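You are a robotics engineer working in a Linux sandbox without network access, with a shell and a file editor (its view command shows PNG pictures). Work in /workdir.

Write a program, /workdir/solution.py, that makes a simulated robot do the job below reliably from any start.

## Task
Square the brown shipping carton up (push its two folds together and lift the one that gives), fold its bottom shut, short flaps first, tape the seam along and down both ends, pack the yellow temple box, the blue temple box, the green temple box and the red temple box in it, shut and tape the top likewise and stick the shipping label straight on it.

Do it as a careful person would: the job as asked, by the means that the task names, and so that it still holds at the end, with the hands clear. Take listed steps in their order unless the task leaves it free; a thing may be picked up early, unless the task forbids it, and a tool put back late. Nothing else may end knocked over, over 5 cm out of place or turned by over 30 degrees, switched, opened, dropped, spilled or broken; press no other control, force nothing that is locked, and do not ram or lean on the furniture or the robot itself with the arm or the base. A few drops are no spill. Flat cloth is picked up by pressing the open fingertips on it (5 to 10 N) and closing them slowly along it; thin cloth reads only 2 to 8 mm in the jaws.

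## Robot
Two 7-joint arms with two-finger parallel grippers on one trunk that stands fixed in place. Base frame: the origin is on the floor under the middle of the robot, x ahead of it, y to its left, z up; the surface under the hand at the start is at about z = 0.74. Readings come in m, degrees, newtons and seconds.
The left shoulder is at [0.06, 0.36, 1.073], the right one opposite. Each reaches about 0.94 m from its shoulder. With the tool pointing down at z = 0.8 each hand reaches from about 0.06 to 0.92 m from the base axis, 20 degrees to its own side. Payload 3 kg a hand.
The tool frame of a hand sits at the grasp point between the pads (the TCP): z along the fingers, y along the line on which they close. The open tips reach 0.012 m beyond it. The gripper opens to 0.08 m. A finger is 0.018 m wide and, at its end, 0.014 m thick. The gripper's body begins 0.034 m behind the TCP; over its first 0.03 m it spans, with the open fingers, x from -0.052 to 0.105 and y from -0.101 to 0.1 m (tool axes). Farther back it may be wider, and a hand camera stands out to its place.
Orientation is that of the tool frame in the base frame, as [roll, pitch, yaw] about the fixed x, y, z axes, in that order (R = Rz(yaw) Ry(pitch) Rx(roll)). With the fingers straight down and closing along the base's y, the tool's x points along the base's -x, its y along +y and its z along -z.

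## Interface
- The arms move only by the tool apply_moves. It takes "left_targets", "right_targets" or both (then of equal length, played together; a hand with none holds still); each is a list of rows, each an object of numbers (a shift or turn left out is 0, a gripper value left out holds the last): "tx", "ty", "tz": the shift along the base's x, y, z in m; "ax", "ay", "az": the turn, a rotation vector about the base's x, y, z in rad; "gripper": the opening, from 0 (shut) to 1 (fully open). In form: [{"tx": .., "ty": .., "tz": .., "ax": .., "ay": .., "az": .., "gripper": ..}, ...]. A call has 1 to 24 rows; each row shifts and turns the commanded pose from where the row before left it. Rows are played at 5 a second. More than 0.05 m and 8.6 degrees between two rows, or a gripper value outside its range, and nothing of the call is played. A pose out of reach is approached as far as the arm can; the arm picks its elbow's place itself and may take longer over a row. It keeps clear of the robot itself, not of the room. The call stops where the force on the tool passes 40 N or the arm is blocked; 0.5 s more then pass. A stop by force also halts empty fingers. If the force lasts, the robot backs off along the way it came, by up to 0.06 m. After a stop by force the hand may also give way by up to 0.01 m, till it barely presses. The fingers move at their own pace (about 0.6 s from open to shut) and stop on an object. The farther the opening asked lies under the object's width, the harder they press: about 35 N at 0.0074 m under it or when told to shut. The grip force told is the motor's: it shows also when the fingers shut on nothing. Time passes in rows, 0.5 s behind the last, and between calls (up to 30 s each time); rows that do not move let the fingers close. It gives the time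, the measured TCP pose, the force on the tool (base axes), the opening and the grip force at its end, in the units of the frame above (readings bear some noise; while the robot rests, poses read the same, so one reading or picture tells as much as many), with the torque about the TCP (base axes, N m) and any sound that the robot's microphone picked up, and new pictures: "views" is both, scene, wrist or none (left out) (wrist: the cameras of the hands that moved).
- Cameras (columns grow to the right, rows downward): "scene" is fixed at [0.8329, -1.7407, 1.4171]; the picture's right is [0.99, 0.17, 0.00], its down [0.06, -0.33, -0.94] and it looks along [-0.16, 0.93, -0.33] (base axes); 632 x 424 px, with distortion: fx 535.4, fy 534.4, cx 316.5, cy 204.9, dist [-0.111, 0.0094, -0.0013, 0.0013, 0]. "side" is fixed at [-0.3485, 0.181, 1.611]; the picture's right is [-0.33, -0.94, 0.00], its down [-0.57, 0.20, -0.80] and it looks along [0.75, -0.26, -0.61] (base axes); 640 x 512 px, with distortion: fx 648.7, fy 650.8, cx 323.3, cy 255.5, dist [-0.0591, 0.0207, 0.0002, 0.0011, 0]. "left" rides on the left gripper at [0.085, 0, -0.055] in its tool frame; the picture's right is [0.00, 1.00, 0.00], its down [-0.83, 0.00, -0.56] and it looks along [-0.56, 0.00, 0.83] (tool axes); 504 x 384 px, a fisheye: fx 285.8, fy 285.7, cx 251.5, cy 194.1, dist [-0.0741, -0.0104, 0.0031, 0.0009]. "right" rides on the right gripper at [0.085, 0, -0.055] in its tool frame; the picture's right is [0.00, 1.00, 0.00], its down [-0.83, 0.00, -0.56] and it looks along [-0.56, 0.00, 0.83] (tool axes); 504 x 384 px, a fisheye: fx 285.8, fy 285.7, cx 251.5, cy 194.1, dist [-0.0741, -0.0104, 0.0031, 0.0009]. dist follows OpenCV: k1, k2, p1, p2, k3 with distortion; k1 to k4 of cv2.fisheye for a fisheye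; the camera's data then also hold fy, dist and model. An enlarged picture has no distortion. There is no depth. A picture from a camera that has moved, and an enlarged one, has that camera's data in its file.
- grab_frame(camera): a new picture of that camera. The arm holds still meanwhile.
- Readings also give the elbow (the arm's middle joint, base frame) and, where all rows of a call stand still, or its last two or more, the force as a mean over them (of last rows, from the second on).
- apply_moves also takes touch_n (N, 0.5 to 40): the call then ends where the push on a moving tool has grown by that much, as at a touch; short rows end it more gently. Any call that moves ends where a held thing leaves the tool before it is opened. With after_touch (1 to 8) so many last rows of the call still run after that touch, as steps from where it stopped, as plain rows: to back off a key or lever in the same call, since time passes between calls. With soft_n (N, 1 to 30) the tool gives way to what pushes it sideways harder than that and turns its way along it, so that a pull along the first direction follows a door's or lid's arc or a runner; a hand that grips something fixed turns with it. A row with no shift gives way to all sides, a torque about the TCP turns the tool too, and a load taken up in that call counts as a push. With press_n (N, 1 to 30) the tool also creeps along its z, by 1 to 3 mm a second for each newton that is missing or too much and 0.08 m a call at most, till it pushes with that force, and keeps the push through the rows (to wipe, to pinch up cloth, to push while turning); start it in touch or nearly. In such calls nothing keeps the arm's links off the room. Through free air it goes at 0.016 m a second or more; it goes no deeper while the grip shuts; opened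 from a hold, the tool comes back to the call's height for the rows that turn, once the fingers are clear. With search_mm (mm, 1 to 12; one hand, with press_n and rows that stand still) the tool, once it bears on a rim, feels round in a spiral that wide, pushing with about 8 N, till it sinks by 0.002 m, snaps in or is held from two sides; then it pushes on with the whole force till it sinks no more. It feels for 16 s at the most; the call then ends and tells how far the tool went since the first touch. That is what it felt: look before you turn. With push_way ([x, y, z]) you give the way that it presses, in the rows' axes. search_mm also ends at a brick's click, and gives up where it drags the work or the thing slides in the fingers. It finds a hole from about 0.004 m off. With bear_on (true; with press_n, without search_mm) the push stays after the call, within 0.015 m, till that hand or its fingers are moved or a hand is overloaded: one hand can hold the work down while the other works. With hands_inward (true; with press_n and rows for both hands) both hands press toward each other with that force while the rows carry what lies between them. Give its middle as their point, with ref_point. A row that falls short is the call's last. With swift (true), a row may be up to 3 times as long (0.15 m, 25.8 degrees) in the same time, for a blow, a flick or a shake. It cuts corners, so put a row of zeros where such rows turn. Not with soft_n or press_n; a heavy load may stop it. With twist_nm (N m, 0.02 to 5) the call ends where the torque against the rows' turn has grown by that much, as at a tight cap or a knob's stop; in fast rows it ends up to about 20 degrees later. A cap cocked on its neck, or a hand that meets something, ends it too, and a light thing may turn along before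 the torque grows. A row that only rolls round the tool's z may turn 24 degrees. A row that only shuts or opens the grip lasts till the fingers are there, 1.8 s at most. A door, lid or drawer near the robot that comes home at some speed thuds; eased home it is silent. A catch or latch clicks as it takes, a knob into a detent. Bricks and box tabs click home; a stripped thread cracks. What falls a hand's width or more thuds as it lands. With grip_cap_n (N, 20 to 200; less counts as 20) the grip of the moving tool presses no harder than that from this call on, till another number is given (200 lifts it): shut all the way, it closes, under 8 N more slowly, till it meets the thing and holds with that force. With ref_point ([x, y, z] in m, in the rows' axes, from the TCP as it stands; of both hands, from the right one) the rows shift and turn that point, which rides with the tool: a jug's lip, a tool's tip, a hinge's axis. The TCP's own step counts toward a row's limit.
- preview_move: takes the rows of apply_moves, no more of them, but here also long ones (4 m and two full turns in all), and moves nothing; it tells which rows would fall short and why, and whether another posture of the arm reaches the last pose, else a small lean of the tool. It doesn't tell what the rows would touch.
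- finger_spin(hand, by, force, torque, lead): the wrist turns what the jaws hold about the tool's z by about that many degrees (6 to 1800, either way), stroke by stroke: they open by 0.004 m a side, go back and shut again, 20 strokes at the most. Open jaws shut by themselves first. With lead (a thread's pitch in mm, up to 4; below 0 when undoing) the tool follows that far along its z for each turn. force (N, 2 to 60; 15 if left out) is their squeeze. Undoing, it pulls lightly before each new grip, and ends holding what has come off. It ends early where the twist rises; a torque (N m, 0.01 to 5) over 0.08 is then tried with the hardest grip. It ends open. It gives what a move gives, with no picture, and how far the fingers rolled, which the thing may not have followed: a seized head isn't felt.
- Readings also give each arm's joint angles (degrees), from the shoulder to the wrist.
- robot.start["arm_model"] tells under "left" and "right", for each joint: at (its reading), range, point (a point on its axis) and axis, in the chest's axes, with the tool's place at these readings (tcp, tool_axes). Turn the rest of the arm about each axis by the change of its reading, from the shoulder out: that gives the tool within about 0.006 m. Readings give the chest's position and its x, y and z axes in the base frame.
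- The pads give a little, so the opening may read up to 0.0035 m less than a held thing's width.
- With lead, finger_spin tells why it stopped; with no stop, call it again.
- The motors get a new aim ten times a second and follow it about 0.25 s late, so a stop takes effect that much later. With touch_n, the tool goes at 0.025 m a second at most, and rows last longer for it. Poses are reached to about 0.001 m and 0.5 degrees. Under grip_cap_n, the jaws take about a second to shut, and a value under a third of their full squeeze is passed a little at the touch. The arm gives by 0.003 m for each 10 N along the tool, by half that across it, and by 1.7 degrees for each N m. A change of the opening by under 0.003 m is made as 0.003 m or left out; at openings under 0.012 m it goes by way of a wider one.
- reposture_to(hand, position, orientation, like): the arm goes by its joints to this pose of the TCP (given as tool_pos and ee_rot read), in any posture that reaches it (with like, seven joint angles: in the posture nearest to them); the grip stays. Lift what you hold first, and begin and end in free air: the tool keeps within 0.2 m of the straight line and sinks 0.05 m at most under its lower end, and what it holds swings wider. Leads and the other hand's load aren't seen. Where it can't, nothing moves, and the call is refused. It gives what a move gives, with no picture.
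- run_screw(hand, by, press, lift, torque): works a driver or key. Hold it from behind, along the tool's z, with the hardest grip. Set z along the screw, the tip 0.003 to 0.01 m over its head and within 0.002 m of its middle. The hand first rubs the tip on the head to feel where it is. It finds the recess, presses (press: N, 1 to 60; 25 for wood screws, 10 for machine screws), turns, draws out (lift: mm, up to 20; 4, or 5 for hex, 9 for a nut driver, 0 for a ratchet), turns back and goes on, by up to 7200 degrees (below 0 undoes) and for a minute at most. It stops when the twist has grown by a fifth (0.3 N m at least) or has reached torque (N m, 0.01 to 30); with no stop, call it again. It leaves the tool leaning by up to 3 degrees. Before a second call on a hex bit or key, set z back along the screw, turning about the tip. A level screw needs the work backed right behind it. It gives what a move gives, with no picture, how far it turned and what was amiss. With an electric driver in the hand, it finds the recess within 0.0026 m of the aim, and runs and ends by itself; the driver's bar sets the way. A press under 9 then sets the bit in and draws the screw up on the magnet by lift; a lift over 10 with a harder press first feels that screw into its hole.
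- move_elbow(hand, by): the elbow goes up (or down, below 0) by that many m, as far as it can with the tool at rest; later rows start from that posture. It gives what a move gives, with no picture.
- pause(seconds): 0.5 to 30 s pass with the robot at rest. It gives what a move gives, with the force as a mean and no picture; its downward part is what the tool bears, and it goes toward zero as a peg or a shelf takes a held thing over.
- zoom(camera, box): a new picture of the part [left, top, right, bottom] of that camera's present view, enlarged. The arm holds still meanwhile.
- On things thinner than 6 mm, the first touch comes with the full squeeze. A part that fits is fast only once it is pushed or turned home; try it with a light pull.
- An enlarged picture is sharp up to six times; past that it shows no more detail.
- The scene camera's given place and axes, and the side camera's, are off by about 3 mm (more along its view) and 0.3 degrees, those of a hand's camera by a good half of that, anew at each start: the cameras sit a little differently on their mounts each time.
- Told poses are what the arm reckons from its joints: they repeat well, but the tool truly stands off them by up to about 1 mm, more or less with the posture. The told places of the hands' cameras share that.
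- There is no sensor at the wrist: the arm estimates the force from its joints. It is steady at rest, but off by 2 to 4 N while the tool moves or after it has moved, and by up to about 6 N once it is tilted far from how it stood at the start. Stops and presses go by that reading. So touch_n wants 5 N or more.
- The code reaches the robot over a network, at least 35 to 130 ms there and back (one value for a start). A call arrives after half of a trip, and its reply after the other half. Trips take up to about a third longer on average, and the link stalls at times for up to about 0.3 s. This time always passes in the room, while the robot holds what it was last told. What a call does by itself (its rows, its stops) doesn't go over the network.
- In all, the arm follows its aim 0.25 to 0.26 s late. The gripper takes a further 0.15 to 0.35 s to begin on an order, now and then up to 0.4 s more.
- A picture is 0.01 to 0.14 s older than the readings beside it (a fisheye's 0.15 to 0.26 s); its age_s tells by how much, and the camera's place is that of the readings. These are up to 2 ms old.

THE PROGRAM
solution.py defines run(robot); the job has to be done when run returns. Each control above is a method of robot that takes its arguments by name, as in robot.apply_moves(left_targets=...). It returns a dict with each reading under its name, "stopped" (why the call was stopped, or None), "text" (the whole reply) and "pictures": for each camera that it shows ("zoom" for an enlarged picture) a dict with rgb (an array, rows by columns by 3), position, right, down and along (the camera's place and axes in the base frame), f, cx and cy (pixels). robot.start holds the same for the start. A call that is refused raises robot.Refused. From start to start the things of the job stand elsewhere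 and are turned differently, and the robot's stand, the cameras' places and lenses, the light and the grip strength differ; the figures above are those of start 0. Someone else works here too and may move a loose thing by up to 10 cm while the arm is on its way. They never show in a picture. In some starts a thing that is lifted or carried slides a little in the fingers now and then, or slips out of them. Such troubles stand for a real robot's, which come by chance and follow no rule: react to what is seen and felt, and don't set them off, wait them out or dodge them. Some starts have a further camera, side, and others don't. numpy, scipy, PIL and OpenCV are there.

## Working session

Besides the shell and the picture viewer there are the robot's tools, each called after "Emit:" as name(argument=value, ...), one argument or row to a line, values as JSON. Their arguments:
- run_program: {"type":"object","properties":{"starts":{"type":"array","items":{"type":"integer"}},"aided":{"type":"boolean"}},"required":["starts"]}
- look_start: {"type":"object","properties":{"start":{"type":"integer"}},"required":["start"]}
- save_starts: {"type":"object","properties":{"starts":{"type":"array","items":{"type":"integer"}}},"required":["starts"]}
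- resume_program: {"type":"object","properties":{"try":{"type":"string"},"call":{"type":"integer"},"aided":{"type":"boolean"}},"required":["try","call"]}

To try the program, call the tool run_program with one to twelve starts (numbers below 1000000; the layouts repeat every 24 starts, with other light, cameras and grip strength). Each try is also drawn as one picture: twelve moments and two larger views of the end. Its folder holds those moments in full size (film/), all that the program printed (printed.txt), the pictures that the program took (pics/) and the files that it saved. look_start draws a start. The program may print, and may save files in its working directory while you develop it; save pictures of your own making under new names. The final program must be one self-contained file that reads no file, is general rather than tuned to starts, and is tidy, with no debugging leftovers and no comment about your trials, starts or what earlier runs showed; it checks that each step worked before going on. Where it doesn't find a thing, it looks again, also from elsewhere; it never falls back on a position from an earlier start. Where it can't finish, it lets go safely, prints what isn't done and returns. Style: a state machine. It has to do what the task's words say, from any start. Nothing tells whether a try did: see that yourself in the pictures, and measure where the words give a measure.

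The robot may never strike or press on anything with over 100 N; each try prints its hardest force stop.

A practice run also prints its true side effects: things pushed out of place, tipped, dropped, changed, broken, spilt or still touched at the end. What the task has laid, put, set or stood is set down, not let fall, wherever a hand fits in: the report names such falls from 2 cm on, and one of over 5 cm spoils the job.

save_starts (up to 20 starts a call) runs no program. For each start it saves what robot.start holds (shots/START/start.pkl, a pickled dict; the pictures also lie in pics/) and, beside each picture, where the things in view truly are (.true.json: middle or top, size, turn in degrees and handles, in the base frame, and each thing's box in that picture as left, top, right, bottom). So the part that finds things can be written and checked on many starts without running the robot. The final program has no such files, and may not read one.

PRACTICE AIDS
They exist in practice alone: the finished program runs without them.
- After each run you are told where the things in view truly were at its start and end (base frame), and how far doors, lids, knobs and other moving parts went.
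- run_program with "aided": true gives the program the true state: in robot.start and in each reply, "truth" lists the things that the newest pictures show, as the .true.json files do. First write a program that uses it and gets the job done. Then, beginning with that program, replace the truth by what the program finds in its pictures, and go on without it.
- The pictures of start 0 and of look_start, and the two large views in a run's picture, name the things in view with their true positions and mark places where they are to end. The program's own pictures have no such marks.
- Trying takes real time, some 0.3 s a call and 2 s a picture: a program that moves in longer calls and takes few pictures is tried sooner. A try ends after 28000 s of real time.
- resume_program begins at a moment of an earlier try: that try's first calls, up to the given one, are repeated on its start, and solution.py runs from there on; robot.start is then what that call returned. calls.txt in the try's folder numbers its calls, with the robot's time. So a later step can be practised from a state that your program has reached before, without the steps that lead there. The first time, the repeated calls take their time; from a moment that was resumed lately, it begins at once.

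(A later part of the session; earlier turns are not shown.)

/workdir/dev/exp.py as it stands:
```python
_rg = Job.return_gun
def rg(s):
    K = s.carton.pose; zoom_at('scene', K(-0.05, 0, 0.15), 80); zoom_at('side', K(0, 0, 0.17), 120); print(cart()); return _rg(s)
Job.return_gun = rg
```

```bash
cd /workdir; ls; cat build.sh; wc -l src/*; cat src/10_geometry.py src/20_models.py
```

```text
__pycache__
build.sh
dev
pics
runs
shots
solution.py
src
start0
#!/bin/bash
# build.sh [resume_try call] ; env STOP, START ; FINAL=1 for the clean file
cd /workdir; cat src/[1-9]*.py > solution.py
if [ -z "$FINAL" ]; then
  cat dev/tail.py >> solution.py
  R=""; if [ -n "$1" ]; then R=$(ls /workdir/runs/$1*/st_$(printf %03d $2)_*.pkl | tail -1); fi
  echo "RESUME='$R'; STOP='$STOP'; START='$START'" >> solution.py; echo "resume=$R"
  [ -f dev/exp.py ] && cat dev/exp.py >> solution.py
fi
python3 -m py_compile solution.py && wc -l solution.py
  126 src/10_geometry.py
  138 src/20_models.py
  273 src/30_vision.py
  105 src/40_arms.py
  288 src/50_job.py
  202 src/60_tape.py
 1132 total
"""Erect, tape, pack, seal and label a shipping carton with two arms.

The job is a state machine (class Job). Everything is found with the hand cameras, by fitting
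the outlines of simple solid models to the colours in the pictures. Units: m, degrees, N.
"""
import itertools

import cv2
import numpy as np
from scipy.spatial.transform import Rotation

TABLE_Z = 0.74
SHOULDER = {"left": np.array([0.06, 0.36, 1.073]), "right": np.array([0.06, -0.36, 1.073])}
OTHER = {"left": "right", "right": "left"}


class Trouble(Exception):
    """A step did not go as it should."""


# ---------------------------------------------------------------- geometry

X, Y, Z = EYE = np.eye(3)


def vec(*values):
    return np.array(values, float)


def unit(v):
    return v / np.linalg.norm(v)


def sin(degrees):
    return np.sin(np.radians(degrees))


def cos(degrees):
    return np.cos(np.radians(degrees))


def bearing(v):
    return np.degrees(np.arctan2(v[1], v[0]))


def wrap(angle, period=360):
    return (angle + period / 2) % period - period / 2


def rot(axis, degrees):
    k = np.array([[0, -axis[2], axis[1]], [axis[2], 0, -axis[0]], [-axis[1], axis[0], 0]])
    return EYE + sin(degrees) * k + (1 - cos(degrees)) * k @ k


def aim(yaw, pitch=0, roll=0):
    """Tool axes: fingers down, leaning by pitch toward yaw and by roll to the left of it.
    The hand camera is on the side away from yaw."""
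    return rot(Z, yaw) @ rot(Y, -pitch) @ rot(X, roll) @ np.diag([-1.0, 1.0, -1.0])


class Pose:
    """A place and an orientation. Called with local coordinates, it gives the parent's."""

    def __init__(self, p=(0, 0, 0), R=EYE):
        self.p, self.R = np.array(p, float), R

    def __call__(self, *point):
        return np.asarray(point if len(point) == 3 else point[0], float) @ self.R.T + self.p

    def __matmul__(self, inner):
        return Pose(self(inner.p), self.R @ inner.R)

    def local(self, points):
        return (np.asarray(points) - self.p) @ self.R

    def inverse(self):
        return Pose(-self.p @ self.R, self.R.T)

    def at(self, x, y, z, R=EYE, point=(0, 0, 0)):
        """The pose with the local axes R whose own `point` lies at the local place x, y, z."""
        return self @ Pose(vec(x, y, z) - R @ point, R)

    def moved(self, shift):
        return Pose(self.p + shift, self.R)

    @property
    def yaw(self):
        return bearing(self.R[:, 0])


def on_table(x, y, yaw, height=0.0):
    return Pose((x, y, TABLE_Z + height), rot(Z, yaw))


def turn_between(a, b):
    return Rotation.from_matrix(b.R @ a.R.T).as_rotvec()


CORNERS = np.array(list(itertools.product((0, 1), repeat=3)))


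class Block:
    """A cuboid from low to high in the axes of a pose."""

    def __init__(self, pose, low, high):
        self.pose, self.low, self.high = pose, np.array(low, float), np.array(high, float)

    def corners(self):
        return self.pose(self.low + CORNERS * (self.high - self.low))

    def distance(self, points):
        """Signed distance of the nearest of the points; below 0 is inside."""
        p = self.pose.local(points)
        d = np.maximum(self.low - p, p - self.high)
        return (np.linalg.norm(np.maximum(d, 0), axis=1) + np.minimum(d.max(axis=1), 0)).min()

    def skin(self, spacing=0.012):
        counts = np.ceil((self.high - self.low) / spacing).astype(int) + 1
        grid = np.array(list(itertools.product(*[np.linspace(0, 1, n) for n in counts])))
        return self.pose(self.low + grid[((grid == 0) | (grid == 1)).any(axis=1)] * (self.high - self.low))


def cylinder(pose, x, y, radius, half):
    return pose([(x + radius * cos(a), y + radius * sin(a), z) for a in range(0, 360, 15) for z in (-half, half)])


# ---------------------------------------------------------------- models

TIP = vec(0, 0, 0.012)             # the end of the fingers, in tool axes
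HEEL = vec(0.009, 0, 0.012)        # its edge on the camera's side
TOE = vec(-0.009, 0, 0.012)        # its other edge
FINGER = 0.0135                    # a fingertip's thickness
CAMERA = vec(0.085, 0, -0.055)
STROKE = 0.08


def hand_blocks(pose, opening):
    blocks = [Block(pose, (-0.03, -0.101, -0.107), (0.03, 0.101, -0.035)),
              Block(pose, (-0.052, -0.03, -0.081), (-0.03, 0.03, -0.044)),
              Block(pose, (0.03, -0.015, -0.083), (0.112, 0.015, -0.048)),
              Block(pose, (-0.045, -0.045, -0.26), (0.045, 0.045, -0.107))]
    for side in (pose, pose.at(0, 0, 0, rot(Z, 180))):
        blocks += [Block(side, (-0.009, opening / 2, -0.012), (0.009, opening / 2 + FINGER, 0.012)),
                   Block(side, (-0.009, opening / 2, -0.035), (0.009, opening / 2 + 0.026, -0.012))]
    return blocks


def hand_skin(opening):
    return np.vstack([block.skin() for block in hand_blocks(Pose(), opening)])


def slack(hand, pose):
    """How much farther the arm could stretch toward this pose of its tool."""
    flange = pose(0, 0, -0.207) - SHOULDER[hand]
    along = flange @ pose.R[:, 2]
    return 0.70 - np.hypot(along, np.sqrt(max(flange @ flange - along ** 2, 0)) - 0.088)


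def within_reach(hand, pose, margin=0.015):
    """The pose, drawn toward the shoulder as far as the arm needs it."""
    return pose.moved(unit((SHOULDER[hand] - pose.p) * (1, 1, 0)) * max(margin - slack(hand, pose), 0))


def looking_at(target, distance, R):
    """The tool pose with the axes R whose camera has the target amid its free view."""
    return Pose(target - R @ (CAMERA + distance * vec(-sin(20), 0, cos(20))), R)


def clearance(points, obstacles):
    return min(block.distance(points) for block in obstacles)


# The carton's axes: x along the seam to the right, y away from the robot, z up.
LONG, SHORT = 0.240, 0.170         # inside
WALL, FLAP, BOARD = 0.101, 0.086, 0.0035
INSET = 0.004                      # the short flaps' creases lie this far inside the long ones'


def tube(pose, shear=90, upper=(0, 0, 0, 0), lower=(0, 0, 0, 0)):
    """The carton's boards around a pose in the middle of its walls. The flaps' angles count
    inward from straight and are listed for the near, right, far and left wall."""
    a, b = X * LONG / 2, vec(cos(shear), sin(shear), 0) * SHORT / 2
    ring = [-a - b, a - b, a + b, -a + b]
    boards = []
    for i in range(4):
        start, side = ring[i], ring[(i + 1) % 4] - ring[i]
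        wall = pose.at(*start, rot(Z, bearing(side)))
        length, half = np.linalg.norm(side), WALL / 2 - INSET * (i % 2)
        boards.append(Block(wall, (0, -BOARD, -half), (length, 0, half)))
        for sign, fold in ((1, upper[i]), (-1, lower[i])):
            crease = wall.at(0, -BOARD / 2, sign * half, rot(X, 90 - sign * (90 + fold)))
            boards.append(Block(crease, (0.002, -BOARD / 2, 0), (length - 0.002, BOARD / 2, FLAP)))
    return boards


def lying_carton(pose, shear):
    """The carton on its long wall, whose middle is the pose, with the bottom flaps to the robot."""
    return tube(pose.at(SHORT / 2 * cos(shear), 0, BOARD + SHORT / 2 * sin(shear), rot(X, 90)), shear)


class Carton:
    """The standing carton: on its top flaps with the bottom up, or upright on its shut bottom."""

    def __init__(self, pose, upright, shear=90, flaps=(0, 0, 0, 0)):
        self.pose, self.upright, self.shear, self.flaps = pose, upright, shear, np.array(flaps, float)
        self.waist = WALL / 2 + (BOARD if upright else FLAP)
        self.crease = self.waist + WALL / 2
        self.top = self.crease + BOARD / 2

    def boards(self):
        return tube(self.pose.at(0, 0, self.waist), self.shear, self.flaps, [90 * self.upright] * 4)


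BOX = vec(0.116, 0.042, 0.034)
BOX_POSTURES = (BOX, BOX[[0, 2, 1]], BOX[[1, 2, 0]])
PACKING_ORDER = ("yellow", "blue", "green", "red")


def box_block(pose, size=BOX):
    return Block(pose, size * (-0.5, -0.5, 0), size * (0.5, 0.5, 1))


# The tape gun's axes: x along the handle toward the head, z up as it lies; from the handle's middle.
GUN_HEIGHT = 0.029
ROLLER, ROLLER_RADIUS = vec(0.235, -0.0325, 0), 0.012
GUN_MIDDLE = vec(0.094, 0.018, 0)
GUN_PIVOT = vec(0.16, 0.03, 0)     # it turns about this point when its handle is pushed sideways
GUN_GRIP = Pose((0.045, 0, 0.004), aim(180, -29))    # here the handle's end bears on the hand's body
ROLLER_BITE = 0.0033               # pressed this far, the arm's give bears on the roller with about 6 N
END, TAIL = LONG / 2 + BOARD, 0.051    # the seam's ends, and how far the tape runs down there


def gun_shapes(pose):
    return [Block(pose, (-0.06, -0.011, -0.016), (0.065, 0.011, 0.016)).corners(),
            cylinder(pose, 0.130, 0.027, 0.0535, 0.024)]


def gun_red_shapes(pose):
    """The rounded handle and the face of the roll's hub."""
    rounding = [(0.0619 + 0.0077 * cos(t), side * (0.0032 + 0.0077 * cos(t)), 0.0051 + 0.0077 * sin(t))
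                for t in (0, 30, 60, 90) for side in (-1, 1)]
    return [pose(rounding + [(-0.06, y, z) for _, y, z in rounding]),
            cylinder(pose.at(0, 0, 0.0229), 0.1315, 0.0268, 0.0364, 0)]


def gun_blocks(pose):
    return [Block(pose, (-0.06, -0.011, -0.03), (0.08, 0.011, 0.016)),
            Block(pose, (0.075, -0.045, -0.03), (0.25, 0.081, 0.028))]


LABEL = vec(0.114, 0.076, 0.0)
FEEDER_TOP = 0.075


def feeder_blocks(label):
    """The feeder and the label on it. The label's x runs along it, away from the free end."""
    return [Block(label, (-0.035, -0.06, -FEEDER_TOP), (0.085, 0.06, 0.002)),
            Block(label, -LABEL / 2 - Z * 0.004, LABEL / 2 + Z * 0.002)]


def corners_of(blocks):
    return [block.corners() for block in blocks]
```

```bash
cd /workdir; cat src/40_arms.py src/50_job.py
```

```text
# ---------------------------------------------------------------- the arms

class Arms:
    """The robot's controls, by poses instead of rows."""

    def __init__(self, robot):
        self.robot, self.now, self.sounds = robot, dict(robot.start), ""
        self.target = {hand: self.pose(hand) for hand in SHOULDER}
        self.white = {hand: white_of(robot.start["pictures"][hand]) for hand in SHOULDER}

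    def call(self, control, **arguments):
        try:
            reply = getattr(self.robot, control)(**arguments)
        except self.robot.Refused as refusal:
            raise Trouble(f"the robot refused {control}: {refusal}") from None
        self.now.update(reply)
        self.sounds += f" {reply.get('heard') or ''}"
        return reply

    def pose(self, hand):
        R = Rotation.from_euler("xyz", self.now[hand + "_ee_rot"], degrees=True).as_matrix()
        return Pose(self.now[hand + "_tool_pos"], R)

    def force(self, hand):
        return np.array(self.now[hand + "_ft_force"])

    def opening(self, hand):
        return self.now[hand + "_width"]

    def joints(self, hand):
        return self.now[hand + "_joint angles"]

    def holds_board(self, hand):
        return 0.0015 < self.opening(hand) < 0.009

    def listen(self):
        """What the microphone picked up since it was last asked."""
        sounds, self.sounds = self.sounds, ""
        return sounds

    def move(self, step=0.04, turn=7.0, rest=0, jaws=None, left=None, right=None, **options):
        """Lead the hands through their poses, both in step, by at most `step` and `turn` a row.
        `jaws` gives openings to take on the way. True if a touch that was asked for ended it."""
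        paths = {hand: path if isinstance(path, list) else [path]
                 for hand, path in (("left", left), ("right", right)) if path is not None}
        rows, at = {hand: [] for hand in paths}, dict(self.target)
        for i in range(max(map(len, paths.values()))):
            goals = {hand: path[min(i, len(path) - 1)] for hand, path in paths.items()}
            legs = {hand: np.r_[goal.p - at[hand].p, turn_between(at[hand], goal)] for hand, goal in goals.items()}
            count = int(max(max(np.linalg.norm(leg[:3]) / step, np.degrees(np.linalg.norm(leg[3:])) / turn)
                            for leg in legs.values()) * 0.9999) + 1
            for hand, leg in legs.items():
                row = dict(zip(("tx", "ty", "tz", "ax", "ay", "az"), map(float, leg / count)))
                rows[hand] += [dict(row) for _ in range(count)]
            at.update(goals)
        for hand in paths:
            rows[hand] += [{"tx": 0.0} for _ in range(rest)]
            if jaws and hand in jaws:
                rows[hand][0]["gripper"] = float(np.clip(jaws[hand] / STROKE, 0, 1))
        total = len(next(iter(rows.values())))
        for first in range(0, total, 24):
            reply = self.call("apply_moves", **{f"{h}_targets": rows[h][first:first + 24] for h in rows}, **options)
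            short = [line for line in reply["text"].splitlines() if "out of reach" in line]
            if reply["stopped"] or short:
                self.settle(*paths)
                if "touch_n" in options and not short and "changed" in reply["stopped"]:
                    return True
                raise Trouble(reply["stopped"] or short[0])
        self.target = at
        return False

    def settle(self, *hands):
        """Go on from where the hands truly are."""
        self.target.update({hand: self.pose(hand) for hand in hands})

    def fly(self, **arguments):
        """A move that ends in free air."""
        self.move(**arguments)
        self.settle(*[hand for hand in SHOULDER if arguments.get(hand) is not None
                      and np.linalg.norm(self.pose(hand).p - self.target[hand].p) > 0.003])

    def grip(self, **openings):
        """Set the jaws, and wait till they are there."""
        self.call("apply_moves", **{f"{hand}_targets": [{"gripper": float(np.clip(opening / STROKE, 0, 1))}]
                                    for hand, opening in openings.items()})

    def reposture(self, hand, pose, like):
        angles = Rotation.from_matrix(pose.R).as_euler("xyz", degrees=True)
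        reply = self.call("reposture_to", hand=hand, position=pose.p.tolist(), orientation=angles.tolist(),
                          like=[float(angle) for angle in like])
        self.settle(hand)
        if reply["stopped"]:
            raise Trouble(reply["stopped"])
        self.target[hand] = pose

    def shot(self, hand, last_row=FINGER_ROW):
        picture = self.call("grab_frame", camera=hand)["pictures"][hand]
        other = self.pose(OTHER[hand])
        hiding = [Block(b.pose, b.low - 0.008, b.high + 0.008).corners()
                  for b in hand_blocks(other, self.opening(OTHER[hand]))]
        joints = (other(0, 0, -0.2), np.array(self.now[OTHER[hand] + "_elbow"]))
        hiding.append(np.vstack([joint + (CORNERS - 0.5) * 0.17 for joint in joints]))
        return Shot(picture, self.white[hand], hiding, last_row)


# ---------------------------------------------------------------- the job

PARKED = {"left": Pose((0.34, 0.24, 1.12), aim(-45)), "right": Pose((0.50, -0.50, 1.12), aim(20))}
NEAR, RIGHT, FAR, LEFT = range(4)
TAKING_GUN = (10, 66, -35, 65, 75, 48, 95)      # a posture of the right arm


def ramp(x, start, end):
    return float(np.clip((x - start) / (end - start), 0, 1))


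def require(condition, complaint):
    if not condition:
        raise Trouble(complaint)


class Job:
    """Each state is a method that does one step, checks it and names the next state."""

    def __init__(self, robot):
        self.arms = Arms(robot)
        self.table = self.flat = self.carton = self.label = self.gun = self.gun_home = None
        self.shear, self.boxes, self.packed, self.grip, self.depth = 2, {}, {}, GUN_GRIP, 0.0

    # ---- looking

    def obstacles(self, but=None):
        """The loose things on the table and the feeder."""
        return ([block for colour, block in self.boxes.items() if colour != but]
                + feeder_blocks(self.label) + gun_blocks(self.gun))

    def survey(self):
        """Find the flat carton, the table's edge, the tape gun, the label and the boxes."""
        arms, boxes = self.arms, {}
        flat = table = gun = label = None
        for dx, dy in ((0, 0), (0.06, -0.06), (-0.06, -0.04), (0.0, 0.08)):
            arms.fly(right=Pose((0.62 + dx, -0.36 + dy, TABLE_Z + 0.45), aim(45, -5)),
                     left=Pose((0.39 + dx, 0.03 + dy / 2, TABLE_Z + 0.36), aim(-45)), rest=1)
            right, left = arms.shot("right"), arms.shot("left")
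            flat = flat or find_flat_carton(right, right.pose.p)
            if flat is None:
                continue
            table = table or find_table(right, flat)
            gun = gun or find_gun(right, flat(0.42, 0, 0), 0.35)
            for shot in (left, right):
                label = label or find_label(shot, flat(-0.25, 0.2, 0), 0.3, FEEDER_TOP, flat.yaw + 90)
                for colour in PACKING_ORDER:
                    boxes[colour] = boxes.get(colour) or find_box(shot, colour, flat(-0.2, 0, 0), 0.38, postures=[BOX])
            if table and gun and label and all(boxes.values()):
                self.flat, self.table, self.label, self.boxes = flat, table, label, boxes
                self.gun = self.gun_home = gun
                return "open_tube"
        raise Trouble("not all the things of the job can be seen")

    def take_viewpoints(self, middle):
        """Both hands look at a point: the right one from the front, the left one from the left."""
        yaw = self.table.yaw
        self.arms.fly(right=looking_at(middle, 0.42, aim(yaw + 80, 5)),
                      left=looking_at(middle, 0.46, aim(yaw, 25)), rest=1)
        return [self.arms.shot(hand) for hand in SHOULDER]

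    def see_lying(self, shots, spread=0.012):
        sights = coloured_sights(shots, "brown", self.flat(0.08, 0, 0.03), 0.29)
        found, score = fit(sights, lambda q: corners_of(lying_carton(on_table(*q[:3]), abs(q[3]))),
                           (*self.flat.p[:2], self.flat.yaw, self.shear), (spread, spread, 3, 2 + self.shear / 3))
        require(score > 0.5, "the lying carton is not where it was")
        self.flat, self.shear = on_table(*found[:3]), abs(found[3]) if abs(found[3]) > 4.5 else 2

    def see_carton(self, shots=None, spread=0.012, shear=1.0, flaps=(3, 3, 3, 3)):
        """Measure the standing carton, starting from what is expected of it."""
        old = self.carton
        shots = shots or self.take_viewpoints(old.pose(0, 0, old.crease - 0.02))

        def carton(q):
            return Carton(on_table(*q[:3]), old.upright, q[3], q[4:])

        sights = coloured_sights(shots, "brown", old.pose(0, 0, old.waist + 0.02), 0.25 + spread)
        for widen in (1, 3):
            found, score = fit(sights, lambda q: corners_of(carton(q).boards()),
                               (*old.pose.p[:2], old.pose.yaw, old.shear, *old.flaps),
                               (spread * widen, spread * widen, 3 * widen, shear, *flaps),
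                               pull=vec(0, 0, 0, 40, 40, 40, 40, 40))
            if score > 0.5:
                self.carton = carton(found)
                return self.carton
        raise Trouble("the standing carton is not where it was")

    # ---- erecting the carton

    def squeeze_poses(self, y, shear, give=0.0):
        """Both hands at the folds of the lying carton while it is opened to a shear. Late in the
        stroke the left fold is lifted too, so that the rising wall clears the left hand."""
        late = ramp(shear, 35, 70)
        tilt = 9.5 * late
        left = self.flat.at(LONG * (0.5 - cos(tilt)) - 0.001, y, LONG * sin(tilt) + 0.005,
                            aim(0, 28 * late), TOE - Z * 0.004)
        right = self.flat.at(LONG / 2 + SHORT * cos(shear - tilt) + BOARD * sin(shear) + give, y,
                             BOARD + SHORT * sin(shear - tilt),
                             aim(0, 16 - 14 * late, 6 - 6 * late), HEEL - Z * 0.0055)
        return left, right

    def open_tube(self):
        """Push the two folds together and lift the one that gives."""
        arms, skin, others = self.arms, hand_skin(0), self.obstacles()

        def room(y):
            poses = [pose.moved(self.flat.R[:, 0] * shift) for shear in (2, 50, 84)
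                     for pose, shift in zip(self.squeeze_poses(y, shear), (-0.005, 0.008))]
            return min(min(clearance(pose(skin), others) for pose in poses), 0.012) - 0.05 * abs(y + 0.01)

        for _ in range(3):
            planned, y = self.flat, max(np.arange(-0.035, 0.036, 0.005), key=room)
            left, right = self.squeeze_poses(y, self.shear)
            along = self.flat.R[:, 0]
            arms.fly(left=left.moved(Z * 0.13), right=right.moved(Z * 0.13), jaws={"left": 0, "right": 0}, rest=1)
            self.see_lying([arms.shot(hand) for hand in SHOULDER])
            if np.linalg.norm(self.flat.p - planned.p) < 0.01:
                break
        left, right = self.squeeze_poses(y, self.shear)
        arms.move(left=[left.moved(Z * z - along * 0.005) for z in (0.05, 0.012)],
                  right=[right.moved(Z * z + along * 0.007) for z in (0.05, 0.012)], step=0.02)
        arms.move(left=[left.moved(-along * 0.005), left], right=right.moved(along * 0.007), step=0.002)
        free = arms.force("right") - arms.force("left")
        for give in np.arange(-0.003, -0.02, -0.002):
            arms.move(right=right.moved(along * give), step=0.002)
            if (arms.force("right") - arms.force("left") - free) @ along > 18:
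                break
        stroke = [self.squeeze_poses(y, s, give + 0.005 * ramp(s, 20, 50))
                  for s in (5, 10, 20, 35, 45, 55, 65, 75, 84, 70, 55, 45)]
        left, right = map(list, zip(*stroke))
        left.append(left[-1].moved(Z * 0.01 - along * 0.008))
        right += [self.squeeze_poses(y, s, give + more)[1] for s, more in ((35, 0.016), (28, 0.032))]
        arms.move(left=left[:9], right=right[:9], step=0.009, turn=3)
        arms.move(left=left[9:], right=right[9:], step=0.012, turn=4)
        arms.fly(left=left[-1].moved(Z * 0.16 - along * 0.01), right=right[-1].moved(Z * 0.14 + along * 0.02))
        self.shear = 32
        self.see_lying(self.take_viewpoints(self.flat(0.075, 0, 0.04)))
        require(self.shear > 17, "the carton did not stay open")
        return "stand_up"

    def stand_up(self):
        """Pinch the upper bottom flap and swing the carton onto its top flaps."""
        arms, flat = self.arms, self.flat
        x, height = SHORT / 2 * cos(self.shear) + 0.015, 1.5 * BOARD + SHORT * sin(self.shear)
        half = WALL / 2 + FLAP
        length = 2 * half - 0.011
        middle_y = np.clip(flat.local(self.table(self.table.local(flat(x, 0, 0))[0], 0.15, 0))[1], -0.09, 0.06)

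        def holding(y, z, pitch):
            return flat.at(x, y, z, aim(0, 0, 90 - pitch))

        pitch = next(p for p in range(28, 50, 2) if height + 0.035 * sin(p) - 0.101 * cos(p) > 0.008 or p == 48)
        pinch = holding(half - length, height, pitch)
        back = -flat.R[:, 1]
        arms.fly(right=flat.at(x, -0.2, 0.26, aim(0, 0, 20)), jaws={"right": 0.036})
        arms.reposture("right", pinch.moved(back * 0.06 + Z * 0.07), (-50, 25, 35, 134, 95, 36, -60))
        arms.move(right=[pinch.moved(back * 0.045 + Z * 0.012), pinch], step=0.015)
        arms.move(right=pinch.moved(Z * 0.01), jaws={"right": 0}, step=0.002, rest=3)
        foot = middle_y - SHORT / 2 * sin(self.shear)
        swing = [holding(half + (foot - half) * t / 90 - length * cos(t) + height * sin(t),
                         length * sin(t) + height * cos(t) + 0.012, max(pitch, t)) for t in range(15, 91, 15)]
        arms.move(right=swing[0], step=0.015, turn=5)
        require(arms.holds_board("right"), "the flap is not in the jaws")
        arms.move(right=swing[1:], step=0.025, turn=5)
        arms.move(right=swing[-1].moved(-Z * 0.010), step=0.004)
        arms.grip(right=0.036)
        arms.fly(right=swing[-1].moved(Z * 0.07))
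        self.carton = Carton(flat.at(x - 0.015, middle_y, 0), False, self.shear + 7)
        self.see_carton(shear=6)
        return "square"

    def work_poses(self):
        """Places for folding and taping, the best for both hands' reach first."""
        start = self.table.local(SHOULDER["left"])[0] + 0.81
        return [self.table.at(start + shift, 0.133, 0, rot(Z, -15)) for shift in np.arange(0, 0.12, 0.01)]

    def work_pose(self):
        outline = Block(Pose(), (-LONG / 2, -SHORT / 2, 0), (LONG / 2, SHORT / 2, 0.03)).skin()
        poses = self.work_poses()
        return next((pose for pose in poses if clearance(pose(outline), self.obstacles()) > 0.018), poses[-1])

    def square(self):
        """Take both short flaps and bend the carton past square, so that it springs back to it."""
        arms, carton, goal = self.arms, self.carton, self.work_pose()
        rim = carton.crease - INSET + FLAP

        def holding(pose, shear, z, offset):
            across = vec(cos(shear), sin(shear), 0)
            half = vec(LONG / 2 + BOARD / 2 * sin(shear), -BOARD / 2 * cos(shear), 0) - 0.01 * across
            middle = Z * (rim - 0.005 + z) - offset * across
            return pose.at(*(middle - half), aim(shear - 180, -19)), pose.at(*(middle + half), aim(shear, 10))

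        offset = next(e for e in np.arange(0, 0.06, 0.01)
                      if slack("left", holding(carton.pose, carton.shear, 0.045, e)[0]) > 0.012 or e > 0.045)
        aloft = self.work_poses()[0].at(-offset, 0.01, 0)

        def holding_between(a, b, share, shear, z=0.045):
            pose = on_table(*(a.p + share * (b.p - a.p))[:2], a.yaw + share * wrap(b.yaw - a.yaw))
            return holding(pose, shear, z, offset)

        left, right = holding(carton.pose, carton.shear, 0, offset)
        over = left.moved(Z * 0.05 - left.R[:, 2] * 0.03)
        arms.fly(left=[Pose(over.p + Z * 0.05 - self.table.R[:, 0] * 0.15, aim(self.table.yaw - 80)), over],
                 right=[right.moved(Z * 0.12 + self.table.R[:, 0] * 0.03), right.moved(Z * 0.06)],
                 jaws={"left": 0.034, "right": 0.034})
        arms.move(left=[left.moved(Z * 0.03), left], right=[right.moved(Z * 0.03), right], step=0.015)
        arms.grip(left=0, right=0)
        require(all(map(arms.holds_board, SHOULDER)), "a short flap is not in the jaws")
        path = [holding_between(carton.pose, aloft, ramp(s, carton.shear, 90), s)
                for s in np.linspace(carton.shear, 137, 12)]
        path += [holding_between(aloft, goal, ramp(s, 115, 88), s) for s in (125, 110, 98, 88)]
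        path += [holding(goal, 88, z, offset) for z in (0.008, 0)]
        left, right = map(list, zip(*path))
        arms.move(left=left, right=right, step=0.015, turn=5)
        arms.grip(left=0.034, right=0.034)
        arms.fly(left=left[-1].moved(Z * 0.06), right=right[-1].moved(Z * 0.06))
        arms.fly(left=Pose(left[-1].p + Z * 0.12 - self.table.R[:, 0] * 0.12, aim(self.table.yaw - 60)),
                 right=right[-1].moved(Z * 0.18))
        self.carton = Carton(goal, False, 88)
        require(self.see_carton(shear=4).shear > 80, "the carton is not square")
        return "fold_short_flaps"

    # ---- folding

    def fold_short_flaps(self):
        """Lead each short flap in by its rim, so far that it stays nearly shut."""
        arms = self.arms
        for side, flap in ((1, RIGHT), (-1, LEFT)):
            carton = self.carton
            if carton.flaps[flap] > 62:
                continue

            def pressing(angle):
                reach, out = (FLAP - 0.002, 0.008) if angle <= 90 else (0.059, -FINGER)
                return carton.pose.at(side * (LONG / 2 + 0.0015 - reach * sin(angle) + out), 0.029,
                                      carton.crease - INSET + reach * cos(angle) + 0.002 * sin(angle), aim(90), TIP)

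            first = carton.flaps[flap]
            arms.fly(left=PARKED["left"], right=pressing(first).moved(Z * (0.12 - FLAP * cos(first))),
                     jaws={"right": 0}, rest=1)
            arms.move(right=[pressing(first).moved(Z * 0.008), pressing(first)], step=0.006)
            arms.move(right=[pressing(a) for a in (8, 16, 24, 35, 45, 55, 65, 78, 90, 100, 110, 120, 130, 138)
                             if a > first], step=0.009)
            arms.move(right=[pressing(a) for a in (120, 100, 90)], step=0.02)
            arms.fly(right=[pressing(90).moved(Z * 0.05), pressing(90).moved(Z * 0.14)])
            carton.flaps[flap] = 72
            self.see_carton(flaps=[10 if i == flap else 3 for i in range(4)])
            require(self.carton.flaps[flap] > 62, "a short flap did not stay down")
        return "fold_long_flaps"

    def fold_long_flaps(self):
        """Hold the short flaps down, fold the long ones over them and keep the seam shut."""
        arms, carton = self.arms, self.carton
        at, crease, hinge = carton.pose.at, carton.crease, SHORT / 2 + BOARD / 2

        def pushing_far(angle):
            return at(-0.102, hinge - 0.058 * sin(angle) + 0.002 * cos(angle) + FINGER,
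                      crease + 0.058 * cos(angle) + 0.002 * sin(angle), aim(0, 55), HEEL)

        def pressing_near(angle):
            return at(0.01, (FLAP - 0.002) * sin(angle) - hinge - 0.004,
                      crease + (FLAP - 0.002) * cos(angle) + 0.002 * sin(angle), aim(90), TIP)

        hold = at(0, -0.04, crease - 0.006, aim(90), TIP)
        arms.fly(right=hold.moved(Z * 0.125), left=at(-0.26, 0.06, crease + 0.15, aim(0, 45)),
                 jaws={"right": STROKE, "left": 0}, rest=1)
        arms.move(right=hold.moved(Z * 0.04), step=0.02)
        arms.move(right=hold, step=0.008)
        arms.move(left=[at(-0.17, 0.108, crease + 0.08, aim(0, 55), HEEL), pushing_far(-6)], step=0.025)
        arms.move(left=[pushing_far(a) for a in (0, 10, 20, 30, 45, 60, 75, 90)]
                  + [at(-0.102, 0.0425, crease - 0.0025, aim(0, 55), HEEL)], step=0.008)
        require(arms.force("left")[2] < 20, "the far flap does not go down")
        arms.fly(right=hold.moved(Z * 0.125), step=0.03)
        arms.move(right=[pressing_near(0).moved(Z * 0.035), pressing_near(0).moved(Z * 0.008)],
                  jaws={"right": 0}, step=0.015, rest=2)
        arms.move(right=[pressing_near(a) for a in (0, 8, 16, 24, 35, 45, 55, 65, 78, 90)]
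                  + [at(0.01, 0, crease - 0.001, aim(90), TIP)], step=0.007)
        arms.move(left=[at(-0.102, 0.04, crease + 0.028, aim(0, 55), HEEL), self.holding_seam(0.03)],
                  jaws={"left": 0.048}, step=0.015, rest=2)
        arms.move(left=self.holding_seam(-0.008), step=0.007)
        arms.fly(right=[at(0.02, 0, crease + 0.06, aim(90)), looking_at(carton.pose(0.04, 0, crease), 0.3, aim(carton.pose.yaw + 90, 20))], rest=1)
        carton.flaps[:] = 90
        self.see_carton([arms.shot("right")], spread=0.006, flaps=(1, 0, 1, 0))
        return "take_gun"

    def holding_seam(self, height):
        """The left hand's open fingers on both long flaps, at their left end."""
        return self.carton.pose.at(-0.1, 0, self.carton.crease + height, aim(0, 50), HEEL)
```

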